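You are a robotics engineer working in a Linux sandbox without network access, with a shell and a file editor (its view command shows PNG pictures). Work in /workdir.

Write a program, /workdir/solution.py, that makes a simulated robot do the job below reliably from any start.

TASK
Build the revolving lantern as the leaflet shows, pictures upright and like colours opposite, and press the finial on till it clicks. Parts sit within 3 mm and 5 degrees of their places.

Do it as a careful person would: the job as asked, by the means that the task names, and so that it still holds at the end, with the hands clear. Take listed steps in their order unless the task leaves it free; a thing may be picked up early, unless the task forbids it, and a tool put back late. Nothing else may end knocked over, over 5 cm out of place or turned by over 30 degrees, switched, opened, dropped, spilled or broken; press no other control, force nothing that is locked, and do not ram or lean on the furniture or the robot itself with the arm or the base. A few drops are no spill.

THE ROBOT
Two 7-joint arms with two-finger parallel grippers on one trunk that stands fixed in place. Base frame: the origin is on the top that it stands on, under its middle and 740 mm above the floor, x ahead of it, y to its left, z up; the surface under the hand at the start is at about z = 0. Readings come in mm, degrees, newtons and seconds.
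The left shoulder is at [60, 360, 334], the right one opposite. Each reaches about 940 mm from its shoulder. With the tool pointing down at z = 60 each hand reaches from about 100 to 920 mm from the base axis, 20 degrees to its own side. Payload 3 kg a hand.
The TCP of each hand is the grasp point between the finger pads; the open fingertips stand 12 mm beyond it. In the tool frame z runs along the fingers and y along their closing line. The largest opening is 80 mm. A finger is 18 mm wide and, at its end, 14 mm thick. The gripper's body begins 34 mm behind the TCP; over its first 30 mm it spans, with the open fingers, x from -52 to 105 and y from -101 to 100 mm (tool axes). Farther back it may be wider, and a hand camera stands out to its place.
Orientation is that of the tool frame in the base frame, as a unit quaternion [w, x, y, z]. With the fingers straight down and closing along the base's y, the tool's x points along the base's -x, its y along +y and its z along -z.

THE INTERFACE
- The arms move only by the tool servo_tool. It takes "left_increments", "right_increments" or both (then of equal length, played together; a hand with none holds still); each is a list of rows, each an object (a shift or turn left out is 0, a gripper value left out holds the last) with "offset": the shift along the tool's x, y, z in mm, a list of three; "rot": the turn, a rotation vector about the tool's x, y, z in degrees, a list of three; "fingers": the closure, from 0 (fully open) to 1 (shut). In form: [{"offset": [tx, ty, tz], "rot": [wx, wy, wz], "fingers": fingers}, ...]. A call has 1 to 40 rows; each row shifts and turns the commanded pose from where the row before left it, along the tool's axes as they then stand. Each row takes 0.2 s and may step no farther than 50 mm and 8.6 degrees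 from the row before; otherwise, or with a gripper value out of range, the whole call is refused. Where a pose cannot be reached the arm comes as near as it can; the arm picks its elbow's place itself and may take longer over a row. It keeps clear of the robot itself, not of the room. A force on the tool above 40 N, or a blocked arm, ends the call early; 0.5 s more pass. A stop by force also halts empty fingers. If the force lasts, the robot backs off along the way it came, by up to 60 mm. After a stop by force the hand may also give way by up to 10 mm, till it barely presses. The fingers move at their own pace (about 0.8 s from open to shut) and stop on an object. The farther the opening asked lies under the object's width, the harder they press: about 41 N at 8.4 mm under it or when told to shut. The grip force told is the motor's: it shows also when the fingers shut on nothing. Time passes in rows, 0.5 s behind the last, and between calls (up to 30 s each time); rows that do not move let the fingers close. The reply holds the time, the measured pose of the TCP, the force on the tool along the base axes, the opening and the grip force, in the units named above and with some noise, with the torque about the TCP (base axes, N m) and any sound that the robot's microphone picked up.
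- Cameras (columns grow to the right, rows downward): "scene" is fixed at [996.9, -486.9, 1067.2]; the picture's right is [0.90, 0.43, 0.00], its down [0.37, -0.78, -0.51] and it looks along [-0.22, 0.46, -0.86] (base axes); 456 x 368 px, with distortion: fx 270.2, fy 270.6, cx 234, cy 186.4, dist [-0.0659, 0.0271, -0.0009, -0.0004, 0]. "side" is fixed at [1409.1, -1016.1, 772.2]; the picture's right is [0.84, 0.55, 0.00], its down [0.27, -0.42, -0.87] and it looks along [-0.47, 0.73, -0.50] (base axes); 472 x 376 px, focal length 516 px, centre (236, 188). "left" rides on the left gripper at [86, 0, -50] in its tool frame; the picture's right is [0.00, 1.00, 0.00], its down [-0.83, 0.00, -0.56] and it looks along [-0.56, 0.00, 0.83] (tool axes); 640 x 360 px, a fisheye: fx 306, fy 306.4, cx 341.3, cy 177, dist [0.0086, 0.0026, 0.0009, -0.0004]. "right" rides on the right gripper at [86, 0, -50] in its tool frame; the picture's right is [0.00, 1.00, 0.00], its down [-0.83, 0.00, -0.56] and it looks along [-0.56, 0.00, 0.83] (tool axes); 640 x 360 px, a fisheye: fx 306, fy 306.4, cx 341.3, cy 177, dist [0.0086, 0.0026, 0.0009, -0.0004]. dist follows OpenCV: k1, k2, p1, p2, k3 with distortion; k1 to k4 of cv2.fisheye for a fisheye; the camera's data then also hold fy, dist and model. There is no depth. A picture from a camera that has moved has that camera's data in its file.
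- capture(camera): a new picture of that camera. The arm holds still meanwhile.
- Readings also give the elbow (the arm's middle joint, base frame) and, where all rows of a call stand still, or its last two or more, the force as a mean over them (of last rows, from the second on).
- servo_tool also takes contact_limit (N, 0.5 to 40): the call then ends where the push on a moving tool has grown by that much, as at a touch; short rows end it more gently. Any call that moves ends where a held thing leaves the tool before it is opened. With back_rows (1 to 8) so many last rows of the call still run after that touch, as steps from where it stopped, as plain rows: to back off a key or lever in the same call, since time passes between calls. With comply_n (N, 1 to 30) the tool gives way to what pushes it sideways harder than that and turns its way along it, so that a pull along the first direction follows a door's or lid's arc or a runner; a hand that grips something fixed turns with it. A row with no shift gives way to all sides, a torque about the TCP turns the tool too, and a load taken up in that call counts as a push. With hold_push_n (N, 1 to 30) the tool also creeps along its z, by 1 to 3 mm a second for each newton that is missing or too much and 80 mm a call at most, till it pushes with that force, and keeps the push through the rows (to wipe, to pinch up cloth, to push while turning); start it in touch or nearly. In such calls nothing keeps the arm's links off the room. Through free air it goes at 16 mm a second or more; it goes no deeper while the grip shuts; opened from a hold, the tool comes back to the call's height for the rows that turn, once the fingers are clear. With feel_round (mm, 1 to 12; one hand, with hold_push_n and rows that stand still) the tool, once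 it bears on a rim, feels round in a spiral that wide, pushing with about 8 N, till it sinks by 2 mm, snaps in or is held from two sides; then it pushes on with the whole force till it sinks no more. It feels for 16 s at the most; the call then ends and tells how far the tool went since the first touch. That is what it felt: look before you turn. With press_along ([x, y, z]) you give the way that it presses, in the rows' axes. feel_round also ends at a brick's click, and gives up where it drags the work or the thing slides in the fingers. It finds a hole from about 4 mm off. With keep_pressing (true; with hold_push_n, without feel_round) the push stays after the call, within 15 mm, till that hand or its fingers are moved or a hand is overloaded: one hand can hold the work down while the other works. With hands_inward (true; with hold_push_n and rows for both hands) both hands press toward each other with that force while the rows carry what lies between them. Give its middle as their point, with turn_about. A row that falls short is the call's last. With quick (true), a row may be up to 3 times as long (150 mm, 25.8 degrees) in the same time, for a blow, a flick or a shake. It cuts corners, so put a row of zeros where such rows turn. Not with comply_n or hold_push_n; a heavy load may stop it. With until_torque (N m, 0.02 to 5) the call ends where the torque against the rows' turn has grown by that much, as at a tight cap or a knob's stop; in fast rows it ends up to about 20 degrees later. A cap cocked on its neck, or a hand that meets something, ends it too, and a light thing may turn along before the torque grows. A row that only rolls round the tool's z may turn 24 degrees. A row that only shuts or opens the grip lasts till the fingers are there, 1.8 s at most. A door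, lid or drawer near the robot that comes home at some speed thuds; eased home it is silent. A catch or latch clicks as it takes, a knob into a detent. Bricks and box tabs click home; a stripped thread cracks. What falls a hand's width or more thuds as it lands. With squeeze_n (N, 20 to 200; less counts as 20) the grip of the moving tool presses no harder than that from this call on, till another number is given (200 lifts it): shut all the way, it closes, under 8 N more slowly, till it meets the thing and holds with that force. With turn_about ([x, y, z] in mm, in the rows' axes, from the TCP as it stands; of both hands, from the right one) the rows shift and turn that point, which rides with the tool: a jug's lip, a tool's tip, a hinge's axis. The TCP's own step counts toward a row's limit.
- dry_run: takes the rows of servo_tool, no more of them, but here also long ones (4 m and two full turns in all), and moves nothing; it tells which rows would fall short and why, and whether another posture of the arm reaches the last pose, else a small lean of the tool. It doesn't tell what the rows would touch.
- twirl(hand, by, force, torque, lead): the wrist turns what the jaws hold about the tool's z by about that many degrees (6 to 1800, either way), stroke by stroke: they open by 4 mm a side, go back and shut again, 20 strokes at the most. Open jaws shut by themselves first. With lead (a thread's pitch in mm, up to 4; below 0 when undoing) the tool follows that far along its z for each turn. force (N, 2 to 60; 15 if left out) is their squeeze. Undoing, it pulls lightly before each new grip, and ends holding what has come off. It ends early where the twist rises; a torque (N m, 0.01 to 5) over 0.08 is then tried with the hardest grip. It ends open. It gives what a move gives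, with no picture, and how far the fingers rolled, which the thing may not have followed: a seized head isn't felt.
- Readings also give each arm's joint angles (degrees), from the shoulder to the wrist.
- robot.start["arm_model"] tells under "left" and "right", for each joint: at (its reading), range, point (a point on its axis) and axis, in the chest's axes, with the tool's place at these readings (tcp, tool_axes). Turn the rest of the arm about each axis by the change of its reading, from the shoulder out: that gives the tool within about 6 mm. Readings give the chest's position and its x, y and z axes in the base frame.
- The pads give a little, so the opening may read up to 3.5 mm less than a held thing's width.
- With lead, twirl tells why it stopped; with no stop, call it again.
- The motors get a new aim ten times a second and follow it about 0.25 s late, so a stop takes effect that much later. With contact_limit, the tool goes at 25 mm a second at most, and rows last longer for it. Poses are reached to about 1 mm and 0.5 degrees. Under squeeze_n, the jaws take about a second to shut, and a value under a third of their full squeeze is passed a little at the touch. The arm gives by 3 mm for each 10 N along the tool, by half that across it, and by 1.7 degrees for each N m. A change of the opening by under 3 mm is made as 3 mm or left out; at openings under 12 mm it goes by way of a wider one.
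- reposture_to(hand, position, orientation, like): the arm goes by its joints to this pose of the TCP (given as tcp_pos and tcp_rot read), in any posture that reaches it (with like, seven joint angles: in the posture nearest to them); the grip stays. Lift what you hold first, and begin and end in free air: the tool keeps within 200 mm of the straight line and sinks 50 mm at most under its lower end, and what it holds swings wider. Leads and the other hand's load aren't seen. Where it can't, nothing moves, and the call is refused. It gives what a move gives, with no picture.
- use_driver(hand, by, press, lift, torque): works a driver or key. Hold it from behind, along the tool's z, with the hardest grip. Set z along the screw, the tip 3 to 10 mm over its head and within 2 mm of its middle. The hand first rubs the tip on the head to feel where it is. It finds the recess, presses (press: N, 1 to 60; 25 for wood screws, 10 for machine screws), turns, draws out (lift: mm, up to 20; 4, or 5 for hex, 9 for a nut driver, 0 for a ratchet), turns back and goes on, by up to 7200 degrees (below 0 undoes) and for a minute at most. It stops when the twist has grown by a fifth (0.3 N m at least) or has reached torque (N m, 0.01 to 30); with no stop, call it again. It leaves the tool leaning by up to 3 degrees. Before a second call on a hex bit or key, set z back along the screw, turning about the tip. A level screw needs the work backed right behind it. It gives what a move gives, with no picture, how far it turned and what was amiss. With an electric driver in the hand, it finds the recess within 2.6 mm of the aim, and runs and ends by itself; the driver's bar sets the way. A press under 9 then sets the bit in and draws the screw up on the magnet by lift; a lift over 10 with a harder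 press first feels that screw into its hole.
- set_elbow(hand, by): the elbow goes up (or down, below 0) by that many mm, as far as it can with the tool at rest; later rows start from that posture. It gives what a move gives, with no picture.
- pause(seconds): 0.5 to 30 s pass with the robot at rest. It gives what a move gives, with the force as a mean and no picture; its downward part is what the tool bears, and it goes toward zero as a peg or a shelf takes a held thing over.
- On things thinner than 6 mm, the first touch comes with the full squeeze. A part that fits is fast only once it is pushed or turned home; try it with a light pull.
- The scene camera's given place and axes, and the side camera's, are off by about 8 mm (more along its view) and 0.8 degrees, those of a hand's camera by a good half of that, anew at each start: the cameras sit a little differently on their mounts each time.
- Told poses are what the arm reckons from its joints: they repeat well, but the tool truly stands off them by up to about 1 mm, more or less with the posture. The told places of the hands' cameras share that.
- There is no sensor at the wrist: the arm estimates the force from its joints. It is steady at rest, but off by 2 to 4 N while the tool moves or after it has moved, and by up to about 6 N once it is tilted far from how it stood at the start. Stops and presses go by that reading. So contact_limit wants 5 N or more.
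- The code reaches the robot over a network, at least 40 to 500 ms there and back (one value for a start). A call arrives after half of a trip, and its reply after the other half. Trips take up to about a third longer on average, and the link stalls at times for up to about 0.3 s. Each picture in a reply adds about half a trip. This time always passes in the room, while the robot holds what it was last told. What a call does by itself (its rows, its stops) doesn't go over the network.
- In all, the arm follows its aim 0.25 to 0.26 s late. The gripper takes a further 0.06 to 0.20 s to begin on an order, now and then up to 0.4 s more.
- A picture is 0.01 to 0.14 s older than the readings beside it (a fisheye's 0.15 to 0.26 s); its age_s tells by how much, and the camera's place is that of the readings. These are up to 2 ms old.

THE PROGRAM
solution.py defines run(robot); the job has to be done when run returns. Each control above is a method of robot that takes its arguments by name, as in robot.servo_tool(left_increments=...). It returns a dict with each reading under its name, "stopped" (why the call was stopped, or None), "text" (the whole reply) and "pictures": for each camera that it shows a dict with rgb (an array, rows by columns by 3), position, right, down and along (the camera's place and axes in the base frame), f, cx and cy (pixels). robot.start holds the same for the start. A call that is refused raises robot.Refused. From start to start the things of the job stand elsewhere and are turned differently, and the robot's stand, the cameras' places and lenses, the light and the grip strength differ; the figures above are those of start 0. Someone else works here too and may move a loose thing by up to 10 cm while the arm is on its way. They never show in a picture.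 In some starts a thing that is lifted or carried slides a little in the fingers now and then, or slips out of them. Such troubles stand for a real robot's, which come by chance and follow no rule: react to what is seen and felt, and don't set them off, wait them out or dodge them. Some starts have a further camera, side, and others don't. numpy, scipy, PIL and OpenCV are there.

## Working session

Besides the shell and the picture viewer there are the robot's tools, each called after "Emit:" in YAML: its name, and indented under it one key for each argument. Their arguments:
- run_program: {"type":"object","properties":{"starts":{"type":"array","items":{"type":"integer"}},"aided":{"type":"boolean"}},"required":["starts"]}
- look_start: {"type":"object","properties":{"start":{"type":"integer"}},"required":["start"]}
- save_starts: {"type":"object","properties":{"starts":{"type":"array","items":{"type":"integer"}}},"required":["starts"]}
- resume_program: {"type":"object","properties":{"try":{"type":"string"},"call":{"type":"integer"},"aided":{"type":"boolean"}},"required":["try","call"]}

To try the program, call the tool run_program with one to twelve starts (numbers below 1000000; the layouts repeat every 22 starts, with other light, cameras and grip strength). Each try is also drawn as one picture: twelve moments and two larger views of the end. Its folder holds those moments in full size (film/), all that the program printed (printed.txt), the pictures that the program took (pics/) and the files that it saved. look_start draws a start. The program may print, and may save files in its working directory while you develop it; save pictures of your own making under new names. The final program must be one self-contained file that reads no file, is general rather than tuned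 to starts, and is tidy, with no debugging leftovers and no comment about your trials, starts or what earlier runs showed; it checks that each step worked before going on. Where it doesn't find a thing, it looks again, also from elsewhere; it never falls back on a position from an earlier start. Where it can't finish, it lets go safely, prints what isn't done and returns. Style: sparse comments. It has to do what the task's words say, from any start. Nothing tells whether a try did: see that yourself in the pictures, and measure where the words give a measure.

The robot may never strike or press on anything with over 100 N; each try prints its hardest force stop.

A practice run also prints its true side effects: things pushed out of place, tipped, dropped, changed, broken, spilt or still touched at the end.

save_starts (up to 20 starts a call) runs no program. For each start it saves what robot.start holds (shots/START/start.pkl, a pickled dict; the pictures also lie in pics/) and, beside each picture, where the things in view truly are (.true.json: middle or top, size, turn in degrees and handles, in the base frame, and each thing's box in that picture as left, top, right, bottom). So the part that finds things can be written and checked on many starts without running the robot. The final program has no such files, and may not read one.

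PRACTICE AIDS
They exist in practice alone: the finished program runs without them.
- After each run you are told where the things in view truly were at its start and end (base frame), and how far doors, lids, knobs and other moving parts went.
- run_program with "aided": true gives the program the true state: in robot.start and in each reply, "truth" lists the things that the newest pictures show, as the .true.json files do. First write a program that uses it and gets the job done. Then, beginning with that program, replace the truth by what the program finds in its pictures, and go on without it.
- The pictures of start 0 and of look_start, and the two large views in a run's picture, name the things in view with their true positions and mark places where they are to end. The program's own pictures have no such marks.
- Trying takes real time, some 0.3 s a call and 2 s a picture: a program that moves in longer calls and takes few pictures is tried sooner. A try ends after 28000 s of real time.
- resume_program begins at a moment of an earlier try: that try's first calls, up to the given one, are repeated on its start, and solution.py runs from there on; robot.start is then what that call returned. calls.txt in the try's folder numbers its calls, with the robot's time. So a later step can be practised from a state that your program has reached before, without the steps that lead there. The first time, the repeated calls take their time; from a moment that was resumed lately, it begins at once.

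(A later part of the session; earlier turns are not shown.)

```bash
cd /workdir; cat src/k_builder.py src/l_run.py
```

```text
# ---------------------------------------------------------------- choosing what to do

Reach = namedtuple('Reach', 'scores grips starts')
Plan = namedtuple('Plan', 'score grasp seat start hope')
GOOD = .1
STAND_PLAY = 41.


def merit(plans):
    return np.prod([plan.score + .01 * plan.hope for plan in plans])


def outlook(kind):
    """Upright grips on the middle are best; a camera that leans over the fingers sees less of what they hold."""
    lean, aside = HANDLING[kind].grips[:, 0, 2:].T
    sight = np.exp(-(lean / np.where(lean > 0, .6, 1.1))**2 - (aside / 50)**2)
    return .3 + .7 * sight / sight.max()


def slides(balls, shift, others, room):
    """Whether balls can be moved by shift while they keep that much room, or as much as they have now."""
    path = balls + np.linspace(0, 1, int(np.linalg.norm(shift) / 8) + 2)[:, None, None] * np.r_[shift, 0]
    gaps = clearances(others, path, 20).min(1)
    return gaps.min() > min(room, gaps[0] - .5)


class Planner(Hands):
    def __init__(self, robot):
        super().__init__(robot)
        self.homes, self.yellow = {}, set()
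        self.unlucky = []

    def parts(self, kind):
        return sorted(name for name in self.scene.poses if kind_of(name) == kind)

    def waiting(self, kind):
        return [name for name in self.parts(kind) if self.scene.carriers.get(name) != 'base']

    def finished(self):
        """The scene as it will be when only the finial is left."""
        scene = self.scene.copy()
        for kind, h in list(HANDLING.items())[:-1]:
            scene.poses.update(zip(self.parts(kind), level(scene.poses[h.support]) @ np.array(h.seats)))
        return scene

    def reach(self, hand, kind, poses, ways, solids, grips=None):
        """For a part at each pose and each grip: the score, the grip turned as is best, and the joints to start in."""
        h = HANDLING[kind]
        turned = turns(h.turns) @ h.grips[:, None] if grips is None else grips[:, None]
        tools = np.asarray(poses)[:, None, None] @ turned
        shape = tools.shape[:3]
        ways = [np.broadcast_to(np.reshape(way, (-1, 1, 1, 3)), shape + (3,)).reshape(-1, 3) for way in ways]
        scores, starts = rate(self.arms[hand], tools.reshape(-1, 4, 4), ways, h.opening, solids, self.joints(hand))
        for side, q in self.unlucky:
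            scores *= 1 - .7 * (side == hand) * np.exp(-dot(starts - q, starts - q) / .3)
        at = (*np.indices(shape[:2]), scores.reshape(shape).argmax(2))
        return Reach(scores.reshape(shape)[at], turned[at[1:]], starts.reshape(shape + (7,))[at])

    def seatings(self, kind, scene):
        h = HANDLING[kind]
        seats = level(scene.poses[h.support]) @ np.array(h.seats)
        return [self.reach(hand, kind, seats, [(h.entry + 30) * UP], self.obstacles(scene=scene)) for hand in HANDS]

    def plans(self, name, poses, scene, seatings, but=()):
        """The best plan for a part from each of the poses to each of its seats."""
        kind = kind_of(name)
        picks = [self.reach(hand, kind, poses, [HOVER * UP], self.obstacles([name, *but], scene)) for hand in HANDS]
        scores = np.stack([pick.scores[:, None] * place.scores for pick, place in zip(picks, seatings)], 2)
        scores *= outlook(kind)

        def best(i, seat):
            a, k = np.unravel_index(scores[i, seat].argmax(), scores.shape[2:])
            grasp = Grasp(HANDS[a], name, picks[a].grips[i, k], picks[a].starts[i, k])
            # It counts for a little if one end at least is within reach of a hand.
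            hope = (max(r.scores[i].max() for r in picks) + .1) * (max(r.scores[seat].max() for r in seatings) + .1)
            return Plan(scores[i, seat, a, k], grasp, seat, seatings[a].starts[seat, k], hope)

        return [[best(i, seat) for seat in range(scores.shape[1])] for i in range(len(poses))]

    def prospects(self, name, poses, scene):
        plans = self.plans(name, poses, scene, self.seatings(kind_of(name), scene))
        return np.array([row[0].score for row in plans])

    def assign(self, kind, scene, seatings, but=()):
        """Shares the free seats out among the waiting parts of a kind, with like colours opposite."""
        h, names = HANDLING[kind], self.waiting(kind)
        seats = (scene.poses[h.support] @ np.array(h.seats))[:, :3, 3]
        taken = {name: np.linalg.norm(seats - scene.poses[name][:3, 3], axis=1).argmin()
                 for name in self.parts(kind) if name not in names}
        table = [self.plans(name, [scene.poses[name]], scene, seatings, but)[0] for name in names]
        orders = itertools.permutations(set(range(len(seats))) - set(taken.values()))
        if kind == 'panel':
            orders = [order for order in orders if len({(seat + (name in self.yellow)) % 2 for name, seat in
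                                                        [*taken.items(), *zip(names, order)]}) == 1]
        return max(([row[seat] for row, seat in zip(table, order)] for order in orders), key=merit)

    def most_urgent(self, kind, plans):
        """The hardest of the good plans goes first, unless it gets easier once other parts are out of its way."""
        if max(plan.score for plan in plans) < GOOD:
            return max(plans, key=lambda plan: plan.score)
        alone = self.assign(kind, self.scene, self.seatings(kind, self.scene), self.waiting(kind))
        return min([(a.score**3 / plan.score**2, plan) for a, plan in zip(alone, plans) if plan.score >= GOOD],
                   key=lambda option: option[0])[1]

    def shifts(self, whole, kind):
        """What it would do for the parts of a kind to slide a stand or the base this way or that."""
        scene, movers = self.scene, [whole] + self.scene.riders(whole)
        T, seatings = scene.poses[whole], self.seatings(kind, scene)
        empty = [stand for stand in SEATS if not scene.riders(stand)]
        balls = cover([s for name in movers for s in solids_of(name, scene.poses[name])])
        # A panel would slide along its slot.
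        steps = grid([0], range(-80, 81, 8), [0]) if whole == 'panel stand' else grid(*[range(-72, 73, 18)] * 2, [0])
        for shift in steps @ T[:3, :3].T:
            if (np.linalg.norm((T - self.homes[whole])[:2, 3] + shift[:2]) < STAND_PLAY
                    and slides(balls, shift, scene.solids(movers + empty) + self.clutter, 4)):
                trial = scene.copy()
                trial.move(whole, moved(T, shift))
                plans = self.assign(kind, trial, self.seatings(kind, trial) if whole == 'base' else seatings)
                bump = 1 if slides(balls, shift, scene.solids(movers), 4) else .2
                yield merit(plans) * bump * np.exp(-np.linalg.norm(shift) / 100), whole, shift

    def handle(self, names, shift):
        """The best grasp on one of the parts by which to drag what they stand in, with its score."""
        scene, kind, best = self.scene, kind_of(names[0]), (0, None)
        h, whole = HANDLING[kind], scene.carriers[names[0]]
        movers = [whole] + scene.riders(whole)
        middle = np.mean([scene.poses[name][:3, 3] for name in movers], 0)
        for hand, name, counter in itertools.product(HANDS, names, (1, 0) if kind == 'post' else (0,)):
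            at, ways = [scene.poses[name]], [HOVER * UP, shift, shift + HOVER * UP]
            # A post is best turned as far as its hole allows, against the way that the whole would swing.
            swing = np.clip(np.cross(at[0][:3, 3] - middle, unit(shift))[2], -12, 12) * (kind == 'post')
            every = (pose(yaw=-swing * counter) @ turns(h.turns)[:, None] @ h.grips).reshape(-1, 4, 4)
            free = self.reach(hand, kind, at, ways[:1], self.obstacles([name]), every)
            pull = self.reach(hand, kind, at, ways, self.obstacles(movers), every)
            scores = np.minimum(free.scores, pull.scores)[0] * np.tile(outlook(kind), h.turns)
            scores /= 1 + (swing * (1 - counter) / 8)**2
            k = scores.argmax()
            if scores[k] > best[0]:
                best = scores[k], Grasp(hand, name, every[k], pull.starts[0, k])
        return best

    def holds_on_finial(self, poses, scene):
        """For each hand, the ways to take the lying finial from any side; best is across it."""
        across = .3 + .7 * np.cos(np.radians(LYING_SIDES[:, 0]))**2
        found = [self.reach(hand, 'finial', poses, [HOVER * UP], self.obstacles(['finial'], scene), LYING_GRIPS)
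                 for hand in HANDS]
        return [(reach, reach.scores * across) for reach in found]

    def finial_in_reach(self, poses, scene):
        return np.max([reach.scores.max(1) for reach, _ in self.holds_on_finial(poses, scene)], 0)

    def strokes(self, name, worth):
        """Pushes that take a part to a better place: what each is worth, where the post starts, and its way."""
        T, others, found = self.scene.poses[name], self.scene.solids([name]) + self.clutter, []
        balls = cover(solids_of(name, T))
        middle = balls[0, :3] if name == 'finial' else T[:3, 3]
        for heading in range(0, 360, 15):
            along = pose(yaw=heading)[:3, 0]
            back = ((middle - balls[:, :3]) @ along + balls[:, 3]).max() + 13
            start = pose(*(middle - back * along)[:2], 2.5, heading)
            post = cover(solids_of('post', start))
            for length in (20, 35, 55, 80, 110):
                shift, way = length * along, (length + 5) * along
                if not (middle[0] + shift[0] < max(middle[0], 880) and clearances(others, post).min() > 4
                        and slides(balls, shift, others, 8) and slides(post, way, others, 4)):
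                    break
                found.append((moved(T, shift), np.exp(-length / 100), start, way))
        if not found:
            raise Failed(f'the {name} is hemmed in')
        ends, shortness, starts, ways = (np.array(x) for x in zip(*found))
        values = worth(ends)
        return values * (values > GOOD) * shortness, starts, ways

    def sweeps(self, hand, strokes):
        values, starts, ways = strokes
        reach = self.reach(hand, 'post', starts, [HOVER * UP, ways, ways + HOVER * UP], self.obstacles())
        return reach._replace(scores=reach.scores * values[:, None])


# ---------------------------------------------------------------- building

class Builder(Planner):
    def pull(self, grasp, shift):
        hand, whole = grasp.hand, self.scene.carriers[grasp.name]
        self.grasp(grasp)
        before = self.tool(hand)
        self.nudge(hand, shift, 20, contact_limit=10)
        self.scene.move(whole, moved(self.scene.poses[whole], (self.tool(hand) - before)[:3, 3] * [1, 1, 0]))
        self.fingers(hand, HANDLING[kind_of(grasp.name)].opening)
        self.nudge(hand, HOVER * UP, 60)
        self.locate(hand, grasp.name)

    def drag(self, kind, plans):
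        """Slides a stand or the base a little, by a part in it, so that more parts of the kind can be built in."""
        options = [option for whole in (kind + ' stand', 'base') for option in self.shifts(whole, kind)]
        for value, whole, shift in sorted(options, key=lambda option: -option[0]):
            if value < 2 * merit(plans):
                break
            names = [name for name in self.scene.riders(whole) if kind_of(name) == ('post' if whole == 'base' else kind)]
            score, grasp = self.handle(names, shift) if names else (0, None)
            if score > GOOD:
                log('DRAG', whole, grasp.name, grasp.hand, shift.round(), round(value, 3), round(merit(plans), 3), round(score, 2))  #DEV
                self.pull(grasp, shift)
                if whole == 'base':
                    # A second grip sets the post square again.
                    self.pull(self.handle([grasp.name], 0 * UP)[1] or grasp, 0 * UP)
                return True
        return False

    def rake(self, name, worth):
        """Pushes a low part that the hands cannot get at, with a post, to a place of more worth."""
        posts = [post for post in self.parts('post') if len(self.waiting('panel')) == 4]
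        strokes, options = self.strokes(name, worth), [(0, None, None)]
        for hand in HANDS:
            sweeps = self.sweeps(hand, strokes).scores.max(0)
            for post in posts:
                pick = self.reach(hand, 'post', [self.scene.poses[post]], [HOVER * UP], self.obstacles([post]))
                scores = sweeps * pick.scores[0] * outlook('post')
                k = scores.argmax()
                options.append((scores[k], k, Grasp(hand, post, pick.grips[0, k], pick.starts[0, k])))
        score, k, grasp = max(options, key=lambda option: option[0])
        log('RAKE', name, score, grasp and grasp[:2], k)  #DEV
        if score < .01:
            return False
        hand = grasp.hand
        self.pick(grasp)
        for _ in range(4):
            sweeps = self.sweeps(hand, strokes)
            i = sweeps.scores[:, k].argmax()
            if not sweeps.scores[i, k]:
                break
            start = strokes[1][i] @ sweeps.grips[i, k]
            log('STROKE', strokes[0][i], sweeps.scores[i, k], strokes[1][i][:3, 3], strokes[2][i])  #DEV
            self.travel(hand, sweeps.starts[i, k])
            self.glide(hand, start, 25, contact_limit=6)
            self.nudge(hand, strokes[2][i], 15, contact_limit=8)
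            self.nudge(hand, -3 * unit(strokes[2][i]), 15)
            self.nudge(hand, HOVER * UP, 60)
            self.scene.move(name, moved(self.scene.poses[name], strokes[2][i] - 5 * unit(strokes[2][i])))
            self.seek(name, hand)
            if worth([self.scene.poses[name]])[0] > GOOD:
                break
            strokes = self.strokes(name, worth)
        self.put_back(hand)
        return True

    def regrip(self, hand):
        """Takes the spindle deeper, down to the palm, while the other hand holds it by its collar."""
        other, load, arm = OTHER[hand], self.loads[hand], self.arms[hand]
        tilt = np.degrees(np.arcsin(load.in_hand[0, 2]))
        self.fingers(other, 36)
        self.travel(hand, self.posture(hand, MEETING, -90, tilt, 0))
        self.travel(other, self.posture(other, MEETING - 140 * UP, 90, 95, 180))
        self.measure_load(hand, [self.look(hand, past_load=False)])
        T = self.held(hand) @ pose(yaw=-yaw_of(self.held(hand)) - 90 * arm.side)
        self.glide(other, T @ tool_pose((0, 0, 17), 0, 95, 180), 25, contact_limit=8)
        self.fingers(other, 0)
        log('NOTE helper', self.gap(other), self.force(other), self.force(hand))  #DEV
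        if 11 < self.gap(other) < 17:
            self.fingers(hand, 20)
            self.glide(hand, T @ tool_pose((0, 0, 56), 0), 25, contact_limit=8)
            self.nudge(hand, -18 * T[:3, 2], 5, contact_limit=5)
            self.fingers(hand, 0)
            log('NOTE deep', (inv(T) @ self.tool(hand))[:3, 3], self.force(other), self.force(hand))  #DEV
            self.loads[hand] = load._replace(in_hand=inv(self.tool(hand)) @ T)
        self.fingers(other, 36)
        self.nudge(other, -80 * UP, 60)
        self.park(other)
        seat, grip = level(self.scene.poses['light']) @ HANDLING['spindle'].seats[0], inv(self.loads[hand].in_hand)
        reach = self.reach(hand, 'spindle', [seat], [42 * UP], self.obstacles(), turns(ROUND) @ grip)
        log('NOTE onward', reach.scores.max().round(2))  #DEV
        if not reach.scores.any():
            raise Failed('the light is out of reach')
        return reach.starts[0, reach.scores.argmax()]

    def carry_finial(self):
        """Lays the finial down where and how it can be taken for the last step."""
        T, finished = self.scene.poses['finial'], self.finished()
        taken = self.scene.solids(['finial']) + self.clutter + solids_of('frame', self.homes['frame'])
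        spots = grid(range(550, 851, 30), range(-450, 451, 30), [10], [0])
        spots = spots[clearances(taken, spots) > 48]
        poses = np.array([pose(x, y) @ turn @ FINIAL_REST for x, y, _, _ in spots for turn in turns(ROUND)])
        values = self.prospects('finial', poses, finished).reshape(len(spots), ROUND)
        values = np.prod([np.roll(values, k, 1) for k in (-1, 0, 1)], 0).ravel()**(1 / 3)
        # Failing that, it goes where the other hand can take it over.
        shared = [self.reach(hand, 'finial', poses, [HOVER * UP], self.obstacles(['finial'], finished),
                             np.array([lying_grip(0, 0), lying_grip(180, 0)])).scores.max(1) for hand in HANDS]
        values = np.maximum(values, .3 * np.min(shared, 0) + .002)
        options = [(0, None, None, None)]
        for hand, (pick, scores) in zip(HANDS, self.holds_on_finial([T], self.scene)):
            ks = np.argsort(-scores[0])[:min(16, (scores > 0).sum())]
            if len(ks):
                put = self.reach(hand, 'finial', poses, [HOVER * UP], self.obstacles(['finial']), LYING_GRIPS[ks])
                total = values[:, None] * put.scores * scores[0, ks]**2
                i, j = np.unravel_index(total.argmax(), total.shape)
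                grasp = Grasp(hand, 'finial', LYING_GRIPS[ks[j]], pick.starts[0, ks[j]])
                options.append((total[i, j], grasp, poses[i], put.starts[i, j]))
                log('   carry option', hand, LYING_SIDES[ks[j]], scores[0, ks[j]], put.scores[i, j], values[i], poses[i][:2, 3], yaw_of(poses[i] @ inv(FINIAL_REST)))  #DEV
        score, grasp, spot, start = max(options, key=lambda option: option[0])
        if not score:
            return False
        self.pick(grasp)
        self.travel(grasp.hand, start)
        self.set_down(grasp.hand, spot)
        self.find_finial(grasp.hand)
        return True

    def find_finial(self, hand):
        """The finial may roll or turn as it is let go."""
        view, (x, y) = self.look(hand), self.scene.poses['finial'][:2, 3]
        maps = Maps([view], self.scene.solids(['finial']), (x - 70, x + 70), (y - 70, y + 70))
        if self.scene.find('finial', [view], maps) <= FOUND:
            raise Missing('finial')

    def bring_out_finial(self):
        """Fetches the finial early if it would be out of reach once the lantern stands."""
        def in_reach(scene):
            return self.finial_in_reach([self.scene.poses['finial']], scene)[0] > 2 * GOOD

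        if not in_reach(self.finished()):
            if not in_reach(self.scene):
                self.rake('finial', lambda poses: self.finial_in_reach(poses, self.scene) / 2)
            if in_reach(self.scene):
                self.carry_finial()

    def make_room(self, kind, plans):
        if kind in ('post', 'panel'):
            return self.drag(kind, plans)
        if kind == 'finial':
            return self.carry_finial()
        return kind in LOOSE and self.rake(kind, lambda poses: self.prospects(kind, poses, self.scene))

    def add(self, kind):
        """Builds in one part of that kind, after making room if need be."""
        for tries_left in (3, 2, 1, 0):
            plans = self.assign(kind, self.scene, self.seatings(kind, self.scene))
            log('PLANS', [(p.grasp.name, p.grasp.hand[0], p.seat, round(float(p.score), 2)) for p in plans])  #DEV
            if min(p.score for p in plans) > (GOOD if kind == 'light' else 2.5 * GOOD) or not tries_left or not self.make_room(kind, plans):
                break
        plan = self.most_urgent(kind, plans)
        hand, h = plan.grasp.hand, HANDLING[kind]
        if not plan.score:
            raise Failed(f'the {kind} is out of reach')
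        log('JOB', plan.grasp.name, hand, plan.seat, round(plan.score, 2), 'tilt', round(np.degrees(np.arcsin(-inv(plan.grasp.grip)[0, 2]))))  #DEV
        self.pick(plan.grasp)
        self.travel(hand, self.regrip(hand) if kind == 'spindle' else plan.start)
        self.insert(hand, h.support, h.seats[plan.seat])

    def recover(self, trouble):
        """Frees the hands, and looks for what went missing."""
        low = min(HANDS, key=lambda hand: self.tool(hand)[2, 3])
        if not self.loads[low]:
            self.fingers(low, min(self.gap(low) + 12, 80))
        self.nudge(low, np.clip(260 - self.tool(low)[2, 3], 0, 50) * UP, 40)
        if isinstance(trouble, Missing):
            self.seek(trouble.name, low)
            self.homes[trouble.name] = self.scene.poses[trouble.name]
        for hand in HANDS:
            if self.loads[hand]:
                self.put_back(hand)

    def persist(self, action, *arguments):
        trouble, self.unlucky = None, []
        for _ in range(6):
            try:
                if trouble:
                    self.recover(trouble)
                if action == self.add and not self.waiting(*arguments):
                    return
                return action(*arguments)
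            except Lost:
                raise
            except Failed as failure:
                log('TROUBLE', failure)  #DEV
                trouble = failure
                self.unlucky += self.aims.items()
        raise trouble

    def begin(self):
        views = self.get_bearings()
        self.homes = dict(self.scene.poses)
        self.yellow = set(sorted(self.parts('panel'), key=lambda panel: self.scene.yellowness(panel, views))[2:])

    def build(self):
        for kind in HANDLING:
            if kind != 'finial' and self.waiting(kind):
                self.persist(self.bring_out_finial)
            while self.waiting(kind):
                self.persist(self.add, kind)
                checkpoint(self, f'{kind}{len(self.waiting(kind))}')  #DEV

    def withdraw(self):
        """Sets down what the hands still hold, and takes them out of the way."""
        for hand in HANDS:
            for action in (self.put_back, self.lower, self.park):
                try:
                    if self.loads[hand] or action == self.park:
                        action(hand)
                except Failed as failure:
                    print(failure)

    def lower(self, hand):
        self.nudge(hand, -self.tool(hand)[2, 3] * UP, 25, contact_limit=6)
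        self.release(hand, self.held(hand))


def run(robot):
    builder = Builder(robot)
    try:
        builder.begin()
        builder.build()
        print('The lantern is built.')
    except Failed as failure:
        left = [kind for kind in HANDLING if builder.waiting(kind) or not builder.parts(kind)]
        print(f'Not finished, since {failure}. Not built in: {", ".join(left)}.')
    finally:
        builder.withdraw()
```

```bash
cd /workdir; cat src/j_build.py src/i_body.py
```

```text
# ---------------------------------------------------------------- how each part is handled

def grips(tips, tilts, along=(0,), aside=(0,)):
    """Grips from above that bring the fingertips down to the given height."""
    return np.array([tool_pose((x, y, tips + 12 * np.cos(np.radians(t)) + 9 * abs(np.sin(np.radians(t)))), 0, t)
                     for t, x, y in grid(tilts, along, aside)])


def turns(count):
    return np.array([pose(yaw=a) for a in np.arange(count) * 360 / count])


def lying_grip(yaw, tilt):
    """A grip on the lying finial from any side."""
    middle = pose(6.6 * abs(np.sin(np.radians(yaw))), yaw=yaw)
    back = (1.5 + 9 * abs(np.sin(np.radians(tilt))) - 9.5) / np.cos(np.radians(tilt)) + 12
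    return inv(FINIAL_REST) @ middle @ tool_pose((0, 0, 9.5), 0, tilt) @ pose(z=-back)


# turns: how often a grip repeats around the part; width: between the pads; opening: on the way to it;
# entry: length of the way into its seat; support: what it is built on; seats: its places there.
Handling = namedtuple('Handling', 'grips turns width opening entry support seats')
ROUND = 24
HANDLING = {
    'light': Handling(grips(6.5, range(-50, 51, 10)), ROUND, 40, 56, 4, 'base', [pose(z=18)]),
    'spindle': Handling(grips(58, range(-30, 31, 5)), ROUND, 6, 26, 12, 'light', [pose(z=6)]),
    'drum': Handling(grips(57, range(-40, 41, 10)), ROUND, 14, 34, 54, 'light', [pose(z=33)]),
    'post': Handling(grips(98, range(-50, 51, 5)), 4, 16, 30, 11, 'base', [pose(x, y, 7) for x, y in CORNERS]),
    'panel': Handling(grips(88, range(-30, 31, 5), (-25, 0, 25)), 2, 4, 15, 121, 'base', turns(4) @ pose(0, 53, 18)),
    'frame': Handling(grips(1.5, range(-30, 31, 10), aside=(-53.15, 53.15)), 4, 33.5, 52, 11, 'base', [pose(z=128)]),
    'roof': Handling(grips(37, range(-50, 51, 10)), 4, 26, 46, 8, 'frame', [pose(z=4)]),
    'finial': Handling(np.array([tool_pose((0, 0, 9.5), 0, s * t) @ pose(z=-7.5) for t in range(65, 86, 5)
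                                 for s in (-1, 1)]), ROUND, 21, 42, 8, 'roof', [pose(z=53)]),
}
LYING_SIDES = grid([yaw for yaw in range(0, 360, 15) if yaw % 180 not in (45, 60, 120, 135)], range(-40, 41, 10))
LYING_GRIPS = np.array([lying_grip(*side) for side in LYING_SIDES])
HOVER = 60.
MEETING = np.array([500., 0., 480.])
# Where to try next if a part stands on the rim of its seat.
PECKS = np.vstack([[(0, 0), (0, 0)], circle(1.3, 4)[[0, 2, 1, 3]], circle(2.3, 8)[[1, 5, 3, 7, 0, 4, 2, 6]]])

# Tool poses whose camera looks at the origin from all sides, and the boxes by which a hand hides things.
LOOKOUTS = np.array([pose(yaw=side) @ tool_pose(apply(pose(pitch=rise), (-far, 0, 0)), pan, 90 - rise, 180) @ inv(CAMERA)
                     for side, rise, far, pan in grid(range(0, 360, 15), (20, 30, 40, 50), (270, 340, 420), (-30, 0, 30))])
PALM = [box(30, 101, -115, -34), box(35, 22, -95, -42, 75)]

Grasp = namedtuple('Grasp', 'hand name grip start')


def level(T):
    return pose(*T[:3, 3], yaw_of(T))


def facing(seat, T, count):
    """The seat turned about its axis as near to T as the part's symmetry allows."""
    yaw = yaw_of(inv(seat) @ T)
    return seat @ pose(yaw=yaw if count == ROUND else np.round(yaw * count / 360) * 360 / count)


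def refit(views, shape, T, others, pivot, tight, wide, rises=(0,)):
    """A pose near T or, if that fits clearly better, one farther off, higher or lower; and its share."""
    near = fit(views, shape, T, tight, others, pivot, (5, 3, 2))
    reaches = (14, 7, 4, 2) if len(rises) == 1 else (7, 4, 2)
    far = max((fit(views, shape, moved(T, rise * UP), wide, others, pivot, reaches) for rise in rises), key=lambda f: f[1])
    return far if far[1] > near[1] + .11 else near


# ---------------------------------------------------------------- picking and placing

class Hands(Body):
    def call(self, control, **arguments):
        stopped = super().call(control, **arguments)
        for hand, load in self.loads.items():
            if load and self.gap(hand) < .55 * HANDLING[kind_of(load.name)].width:
                self.scene.poses[load.name], self.loads[hand] = self.held(hand), None
                raise Missing(load.name, 'slipped out of the fingers')
        return stopped

    def locate(self, hand, name):
        """Measures a part from close by, with the stand that it is in."""
        scene, view = self.scene, self.look(hand)
        whole, before = scene.carriers.get(name, name), scene.poses[name]
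        T, share = scene.pinpoint(whole, [view], scene.poses[whole])
        if share < .35:
            raise Missing(whole)
        scene.move(whole, T)
        if whole != name:
            start = T @ SEATS[whole][name] if whole in SEATS else scene.poses[name]
            T, share = scene.pinpoint(name, [view], start)
            if share < .35 and kind_of(name) == 'panel':
                raise Missing(name)
            # Wood hardly shows against the wood of its stand.
            scene.move(name, T if share > .3 else start)
        if np.linalg.norm((scene.poses[name] - before)[:3, 3]) > 9:
            raise Failed(f'the {kind_of(name)} has been shifted')

    def grasp(self, grasp):
        hand, name, grip, start = grasp
        h = HANDLING[kind_of(name)]
        self.park(OTHER[hand])
        self.fingers(hand, h.opening)
        self.travel(hand, start)
        self.locate(hand, name)
        goal = self.scene.poses[name] @ grip
        self.glide(hand, moved(goal, 28 * UP), 60)
        self.glide(hand, goal, 25, contact_limit=8)
        if np.linalg.norm((self.tool(hand) - goal)[:3, 3]) > 2.5:
            raise Missing(name, 'could not be reached')
        self.fingers(hand, 0)
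        if not .55 * h.width < self.gap(hand) < h.width + (12 if name == 'finial' else 3):
            raise Missing(name, 'was missed')

    def pick(self, grasp):
        hand, name = grasp.hand, grasp.name
        self.grasp(grasp)
        T, carrier = self.scene.poses.pop(name), self.scene.carriers.pop(name, None)
        in_hand = inv(self.tool(hand)) @ T
        in_hand[1, 3] = inv(grasp.grip)[1, 3]
        origin = level(inv(self.scene.poses[carrier]) @ T) if carrier else T
        self.loads[hand] = Load(name, in_hand, grasp.start, carrier, origin)
        self.nudge(hand, 25 * UP, 30)
        among_posts = np.linalg.norm((T - self.scene.poses['base'])[:2, 3]) < 80
        self.nudge(hand, max(HOVER - 25, HANDLING[kind_of(name)].entry * among_posts) * UP, 80)

    def release(self, hand, T, carrier=None):
        """Lets go of the part, which then is at T, and rises."""
        name, self.loads[hand] = self.loads[hand].name, None
        self.scene.poses[name] = T
        if carrier:
            self.scene.carriers[name] = carrier
        self.fingers(hand, HANDLING[kind_of(name)].opening)
        self.nudge(hand, 45 * UP, 60)

    def ease_off(self, hand):
        """The spindle may spring out of the light as the jaws open, so the palm holds it down and leaves it slowly."""
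        self.nudge(hand, -2.5 * UP, 50, gap=14)
        self.call('pause', seconds=1)
        self.nudge(hand, 7 * UP, 2)

    def set_down(self, hand, T):
        """Lowers the part from over T till it rests on the table."""
        goal = T @ inv(self.loads[hand].in_hand)
        self.glide(hand, moved(goal, 12 * UP), 50)
        self.glide(hand, moved(goal, -5 * UP), 12, contact_limit=5)
        self.release(hand, T)

    def post_witness(self, hand, seat):
        """Brings the other hand's camera to where it shows the held part and its seat from the side, if it can."""
        other, tool, kind = OTHER[hand], self.tool(hand), kind_of(self.loads[hand].name)
        now = self.joints(hand)[None]
        seated = self.arms[hand].follow(now, moved(tool, (seat - self.held(hand))[:3, 3])[None], 6)
        busy = self.bulk(hand, np.vstack([now, seated[~np.isnan(seated[:, 0])]]), 25)
        middle = tool[:3, 3] * [1, 1, .5]
        tools = moved(LOOKOUTS, middle)
        tools = tools[(tools[:, 0, 3] > 450) & ((tools[:, 1, 3] - middle[1]) * self.arms[other].side < 0)]
        scores, starts = rate(self.arms[other], tools, [0 * UP], self.gap(other), self.obstacles() + busy, self.joints(other))
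        screens = self.scene.solids() + placed(tool, PALM + finger_boxes(self.gap(hand)))
        targets = [cover(solids_of(kind, self.held(hand)))[:, :3], apply(pose(*seat[:2, 3], 20), np.c_[circle(70), [0] * 12])]
        for k in np.flatnonzero(scores):
            eye = (tools[k] @ CAMERA)[:3, 3]
            shown = [np.mean(cast(screens, eye, unit(p - eye)).min(0) > np.linalg.norm(p - eye, axis=1)) for p in targets]
            scores[k] *= np.prod(shown) * (.2 + abs(unit(middle - eye) @ tool[:3, 1])) * 300 / np.linalg.norm(middle - eye)
        for k in np.argsort(-scores)[:min(3, (scores > .05).sum())]:
            log('NOTE witness', round(scores[k], 2), (tools[k] @ CAMERA)[:3, 3] - middle)  #DEV
            try:
                self.travel(other, starts[k])
                return [other]
            except NoWay:
                continue
        return []

    def watch(self, hands, support, but=(), first=False):
        """Pictures from the hands that agree on where the lantern or a stand is; this is measured anew."""
        scene, views = self.scene, [self.look(hand, past_load=False, settle=hand == hands[0]) for hand in hands]
        whole = scene.carriers.get(support, support)
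        firm = [whole] + [n for n in scene.riders(whole) if kind_of(n) in ('post', 'frame') and n not in but]
        firm = ['roof'] if support == 'roof' else firm
        scene.move(whole, moved(scene.poses[whole], -first * scene.poses[whole][2, 3] * UP))
        start, wide = scene.poses[firm[0]], [6, 6, 1, .2, .2, 6]
        shape = [s for n in firm for s in solids_of(n, inv(start) @ scene.poses[n])]
        others, load = scene.solids(firm), self.loads[hands[0]]
        others += solids_of(load.name, self.held(hands[0])) if load else []
        found, share = refit(views[:1], shape, start, others, start, wide if first else [.5, .5, .4, .1, .1, .3], wide)
        if first and share < .3:
            raise Missing(whole)
        scene.move(whole, level(found) @ inv(start) @ scene.poses[whole])
        for view in views[1:]:
            view.fingers += views[0].fingers + placed(views[0].tool, PALM)
            seen, share = fit([view], shape, found, [1.5, 1.5, 1.5, .15, .15, .15], others, reaches=(5, 3, 2))
            if share > .3:
                view.pose = found @ inv(seen) @ view.pose
        return views

    def measure_load(self, hand, views):
        """The held part may have slid in the fingers."""
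        load = self.loads[hand]
        T, _ = refit(views, LOOKS[kind_of(load.name)], self.held(hand), self.scene.solids(), self.tool(hand),
                     [.7, .4, .7, .15, .7, .15], [2.5, .4, 2.5, .15, 4, .15], range(-24, 13, 4))
        if np.abs(T - self.held(hand))[:3, 3].max() > 3: log('NOTE slid', (T - self.held(hand))[:3, 3].round(1))  #DEV
        self.loads[hand] = load._replace(in_hand=inv(self.tool(hand)) @ T)
        return solids_of(load.name, T)

    def sight(self, hands, support, first=False):
        """Measures what the held part goes on and, in the same pictures, the part itself."""
        scene, views = self.scene, self.watch(hands, support, first=first)
        load = self.measure_load(hands[0], views)
        if first and support in ('light', 'frame'):
            scene.poses[support] = fit(views, SHAPES[support], scene.poses[support], [.7, .7, .3, 0, 0, .5],
                                       scene.solids([support]) + load, reaches=(4, 2))[0]

    def insert(self, hand, support, seat):
        """Brings the held part from over its seat down into it, lets go and checks it."""
        name, whole = self.loads[hand].name, self.scene.carriers.get(support, support)
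        h, hands = HANDLING[kind_of(name)], [hand] + self.post_witness(hand, self.scene.poses[support] @ seat)

        def goal(rise, aside=(0, 0)):
            T = facing(level(self.scene.poses[support]) @ seat, self.held(hand), h.turns)
            return moved(T @ inv(self.loads[hand].in_hand), [*aside, rise])

        def short():
            return (self.tool(hand) - goal(0))[2, 3]

        def entered():
            return short() < .85 * h.entry - 1

        self.sight(hands, support, first=True)
        self.glide(hand, goal(h.entry + 9), 40)
        self.sight(hands, support)
        pushes, self.clicked = 0, False
        for attempt, aside in enumerate(PECKS):
            aside = aside * (not entered())
            self.glide(hand, goal(min(short(), h.entry) + 3, aside), 15)
            # It is to bear lightly on its seat: a light part may bounce out if it is dropped the last bit.
            if self.glide(hand, goal(-2, aside), 15, contact_limit=7):
                self.nudge(hand, -1.5 * UP, 10)
            self.sight(hands, support)
            log('   SHORT', name, short(), (self.tool(hand) - goal(0))[:2, 3])  #DEV
            if entered() and name == 'finial':
                self.press(hand)
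                pushes += 2
            elif entered() and 1.8 < short() < 12 and name != 'spindle':
                self.nudge(hand, -(short() + 8) * UP, 10, contact_limit=12)
                self.sight(hands, support)
                pushes += 1
                log('   PUSHED', name, short(), (self.tool(hand) - goal(0))[:2, 3])  #DEV
            strained = attempt < 2 and np.linalg.norm((self.tool(hand) - goal(0))[:2, 3]) > 2
            if self.clicked if name == 'finial' else short() < 2.4 and not strained:
                T = goal(0) @ self.loads[hand].in_hand
                if support == 'light' and name == 'spindle' and inv(self.loads[hand].in_hand)[2, 3] < 51:
                    self.ease_off(hand)
                self.release(hand, T, whole)
                return self.check(hands, name, support)
            if pushes > 3:
                break
        raise Failed(f'the {kind_of(name)} does not go into its place')

    def press(self, hand):
        """Presses the held part down, harder and harder, till it clicks; then takes the load off."""
        depth = 0
        while not self.clicked and depth < 24:
            if self.nudge(hand, -3 * UP, 10, contact_limit=40):
                return
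            depth += 3
            log('NOTE press', self.force(hand)[2], self.clicked)  #DEV
        self.nudge(hand, max(depth - 2, 0) * UP, 20)

    def put_back(self, hand):
        load = self.loads[hand]
        self.travel(hand, load.start)
        if load.carrier:
            self.insert(hand, load.carrier, load.origin)
        else:
            self.set_down(hand, load.origin)

    def check(self, hands, name, support):
        """Looks whether a part that was let go sits in its place; if it does not, it counts as loose again."""
        views = self.watch(hands, support, [name])
        seat = self.scene.poses[name]
        T, share = refit(views, LOOKS[kind_of(name)], seat, self.scene.solids([name]), seat,
                         [1, 1, .5, .5, .5, 1], [4, 4, 1.5, 3, 3, 4], (1, 5, 9, 13))
        off = inv(seat) @ T
        log('   CHECK', round(share, 2), off[:3, 3], lean_of(off))  #DEV
        if share < .25:
            del self.scene.carriers[name]
            raise Missing(name, 'does not show in its place')
        if name != 'finial' and (max(np.hypot(*off[:2, 3]), off[2, 3]) > 3 or lean_of(off) > 5):
            self.scene.poses[name] = T
            del self.scene.carriers[name]
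            raise Failed(f'the {kind_of(name)} does not sit right')

    def seek(self, name, hand):
        """Finds a thing anew: looks from where the hand is, then from the best points of the survey."""
        kind, scene, last = kind_of(name), self.scene, self.scene.poses[name][:3, 3]
        lost = [name] + scene.riders(name)

        def remoteness(lookout):
            eye = apply(inv(self.arms[lookout[0]].frames(lookout[1])[0, 7] @ CAMERA), last)
            return np.linalg.norm(eye)**3 / eye[2]**2

        views = [self.look(hand)]
        for hand, q in sorted([(h, self.posture(h, *v)) for h in HANDS for v in SURVEY], key=remoteness)[:6]:
            self.park(OTHER[hand])
            self.travel(hand, q)
            views.append(self.look(hand))
            if len(views) < 3:
                continue
            fits = [(*scene.pinpoint(name, views, seat), carrier) for carrier, seat in self.vacancies(name)]
            T, share, carrier = max(fits, key=lambda f: f[1], default=(None, 0, None))
            if share > .45:
                scene.poses[name], scene.carriers[name] = T, carrier
                return
            if kind in PROBES:
                span = 50 * len(views)
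                maps = Maps(views, scene.solids(lost), (max(last[0] - span, 440), min(last[0] + span, 960)),
                            (last[1] - span, last[1] + span))
                if scene.find(kind, views, maps) > FOUND:
                    scene.carriers.pop(name, None)
                    return
        raise Lost(f'the {kind} is nowhere to be seen')

    def vacancies(self, name):
        """The free places for a part in the lantern and in the stands, as (carrier, pose)."""
        kind, scene, places = kind_of(name), self.scene, []
        if kind in HANDLING and scene.carriers.get(HANDLING[kind].support, HANDLING[kind].support) == 'base':
            places += [('base', level(scene.poses[HANDLING[kind].support]) @ seat) for seat in HANDLING[kind].seats]
        places += [(stand, scene.poses[stand] @ seats[name]) for stand, seats in SEATS.items() if name in seats]
        taken = [T for other, T in scene.poses.items() if kind_of(other) == kind and other != name]
        return [(c, T) for c, T in places if all(np.linalg.norm((T - other)[:3, 3]) > 20 for other in taken)]


# ---------------------------------------------------------------- moving and looking

Load = namedtuple('Load', 'name in_hand start carrier origin')
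CAMERA = pose(86, 0, -50, pitch=-34)
# Tool poses (point, heading, tilt, spin) from which the right hand looks the table over; the left mirrors them.
SURVEY = (((700, -200, 390), 0, 0, -100), ((600, -330, 400), 0, -15, 180), ((720, -480, 380), 0, 0, 90),
          ((720, -160, 380), 10, 5, 100), ((790, -110, 340), 15, 25, 15), ((790, -430, 340), 0, 25, 0))
PARKING = ((520, -470, 440), 0, 0, 90)


class Body:
    """The robot with what it knows of its surroundings."""

    def __init__(self, robot):
        self.robot, self.state = robot, robot.start
        self.arms = {hand: Arm(hand, self.state['chest position']) for hand in HANDS}
        self.scene, self.clutter = Scene(), []
        self.loads, self.aims, self.clicked = dict.fromkeys(HANDS), {}, False
        self.mounts = {hand: np.eye(4) for hand in HANDS}
        self.greys = {hand: np.full(3, 128.) for hand in HANDS}

    def call(self, control, **arguments):
        try:
            self.state = getattr(self.robot, control)(**arguments)
        except self.robot.Refused as refusal:
            raise Refusal(f'a move was refused: {refusal}')
        self.clicked |= any(sound in str(self.state.get('heard')) for sound in ('snap', 'click'))
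        return self.state['stopped']

    def tool(self, hand):
        T = moved(np.eye(4), self.state[hand + '_tcp_pos'])
        T[:3, :3] = Rotation.from_quat(np.roll(self.state[hand + '_tcp_rot'], -1)).as_matrix()
        return T

    def joints(self, hand):
        return self.arms[hand].from_readings(self.state[hand + '_joint angles'])

    def gap(self, hand):
        return self.state[hand + '_finger_gap']

    def force(self, hand):
        return np.array(self.state[hand + '_ft_force'], float)

    def held(self, hand):
        return self.tool(hand) @ self.loads[hand].in_hand

    def obstacles(self, but=(), scene=None):
        return (scene or self.scene).solids(but) + self.clutter + [TABLE, box(200, 900, 0, 130, 245)]

    def bulk(self, hand, q, margin=0.):
        """Solids that cover an arm and its hand."""
        balls = self.arms[hand].balls(q, [(0, -55, -50, 75), (0, 55, -50, 75), (50, 0, -60, 75)]).reshape(-1, 4)
        return [ball(r + margin, 0)._replace(pose=pose(x, y, z)) for x, y, z, r in balls]

    def glide(self, hand, T, speed=150., gap=None, **options):
        """Moves the tool straight to T or, with a contact limit, till it touches."""
        change = inv(self.tool(hand)) @ T
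        shift, turn = change[:3, 3], rotvec(change[:3, :3])
        n = int(max(np.linalg.norm(shift) / (.2 * speed), np.linalg.norm(turn) / 6)) + 1
        rows = [{'offset': (shift @ twist(np.r_[0, 0, 0, turn * i / n])[:3, :3] / n).tolist(),
                 'rot': (turn / n).tolist()} for i in range(n)]
        if gap is not None:
            rows[0]['fingers'] = 1 - gap / 80
        for i in range(0, n, 40):
            stopped = self.call('servo_tool', **{hand + '_increments': rows[i:i + 40]}, **options)
            if stopped and 'contact_limit' not in options:
                raise Failed(f'the {hand} arm was stopped: {stopped}')
            if stopped:
                return stopped

    def nudge(self, hand, shift, speed=150., **options):
        return self.glide(hand, moved(self.tool(hand), shift), speed, **options)

    def fingers(self, hand, gap, **options):
        self.call('servo_tool', **{hand + '_increments': [{'fingers': 1 - gap / 80}]}, **options)

    def travel(self, hand, goal):
        """Takes the arm to the joint pose by a clear way."""
        arm, load = self.arms[hand], self.loads[hand]
        balls = arm.hand_balls(self.gap(hand))
        if load:
            # It may slide down in the fingers.
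            shapes = [solids_of(load.name, moved(load.in_hand, -sag * self.tool(hand)[2, :3])) for sag in (0, 14)]
            balls = np.vstack([balls, *map(cover, shapes)])
        solids, self.aims[hand] = self.obstacles() + self.bulk(OTHER[hand], self.joints(OTHER[hand])), goal
        for margin in (25, 12, 4):
            legs = route(arm, self.joints(hand), goal, balls, solids, margin)
            if legs:
                break
        else:
            raise NoWay(f'the {hand} arm finds no clear way')
        log('ROUTE', hand, margin, len(legs) - 1)  #DEV
        # Given a long leg at once, the robot would choose a way of its own.
        for a, b in zip(legs, legs[1:]):
            for q in np.linspace(a, b, int(np.abs(b - a).max()) + 2)[1:]:
                self.swing(hand, q)

    def swing(self, hand, q, halvings=3):
        """Goes straight to a joint pose; a way that is refused as a whole is taken in halves."""
        T = self.arms[hand].frames(q)[0, 7]
        try:
            stopped = self.call('reposture_to', hand=hand, position=T[:3, 3].tolist(), like=self.arms[hand].to_readings(q),
                                orientation=np.roll(Rotation.from_matrix(T[:3, :3]).as_quat(), 1).tolist())
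        except Refusal:
            log('NOTE refused', halvings)  #DEV
            if not halvings:
                raise
            self.swing(hand, (self.joints(hand) + q) / 2, halvings - 1)
            return self.swing(hand, q, halvings - 1)
        if stopped:
            raise Failed(f'the {hand} arm was stopped on its way: {stopped}')

    def posture(self, hand, point, heading, tilt, spin):
        s = self.arms[hand].side
        T = tool_pose(np.multiply(point, [1, s, 1]), heading * s, tilt, spin * s)
        return self.arms[hand].solve(T[None], np.zeros(1))[0]

    def park(self, hand):
        q = self.posture(hand, *PARKING)
        if np.abs(q - self.joints(hand)).max() > .1:
            try:
                self.travel(hand, q)
            except NoWay:
                self.travel(OTHER[hand], self.posture(OTHER[hand], *PARKING))
                self.travel(hand, q)

    def look(self, hand, past_load=True, settle=True):
        if settle:
            self.call('pause', seconds=.5)
        view = View(self.robot.capture(camera=hand)['pictures'][hand], hand, self.tool(hand), self.gap(hand))
        view.pose = view.told @ self.mounts[hand]
        self.greys[hand] = view.balance(self.greys[hand])
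        if past_load and self.loads[hand]:
            view.fingers += solids_of(self.loads[hand].name, self.held(hand))
        return view

    def survey(self):
        views = []
        for hand in HANDS:
            self.park(OTHER[hand])
            for viewpoint in SURVEY:
                self.travel(hand, self.posture(hand, *viewpoint))
                views.append(self.look(hand))
        return views

    def get_bearings(self):
        """Rises clear of the table, looks it over, sets the cameras' mounts right and finds all parts."""
        for hand in HANDS:
            self.nudge(hand, UP * max(0, 420 - self.tool(hand)[2, 3]), 220, gap=80)
        self.scene.poses['unknown'] = pose()
        self.park('right')
        views = self.survey()
        del self.scene.poses['unknown']
        self.mounts = calibrate(views)
        for v in views:
            v.pose = v.told @ self.mounts[v.hand]
        self.scene.find_leaflets(views)
        for kind in LOOSE:
            if kind in ('base', 'finial'):
                maps = Maps(views, self.scene.solids(), y_range=(-680, 640))
            if self.scene.find(kind, views, maps) <= FOUND:
                raise Failed(f'the {kind} is nowhere to be seen')
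        self.clutter = Maps(views, self.scene.solids(), (500, 920), (-560, 560)).clutter()
        return views
```

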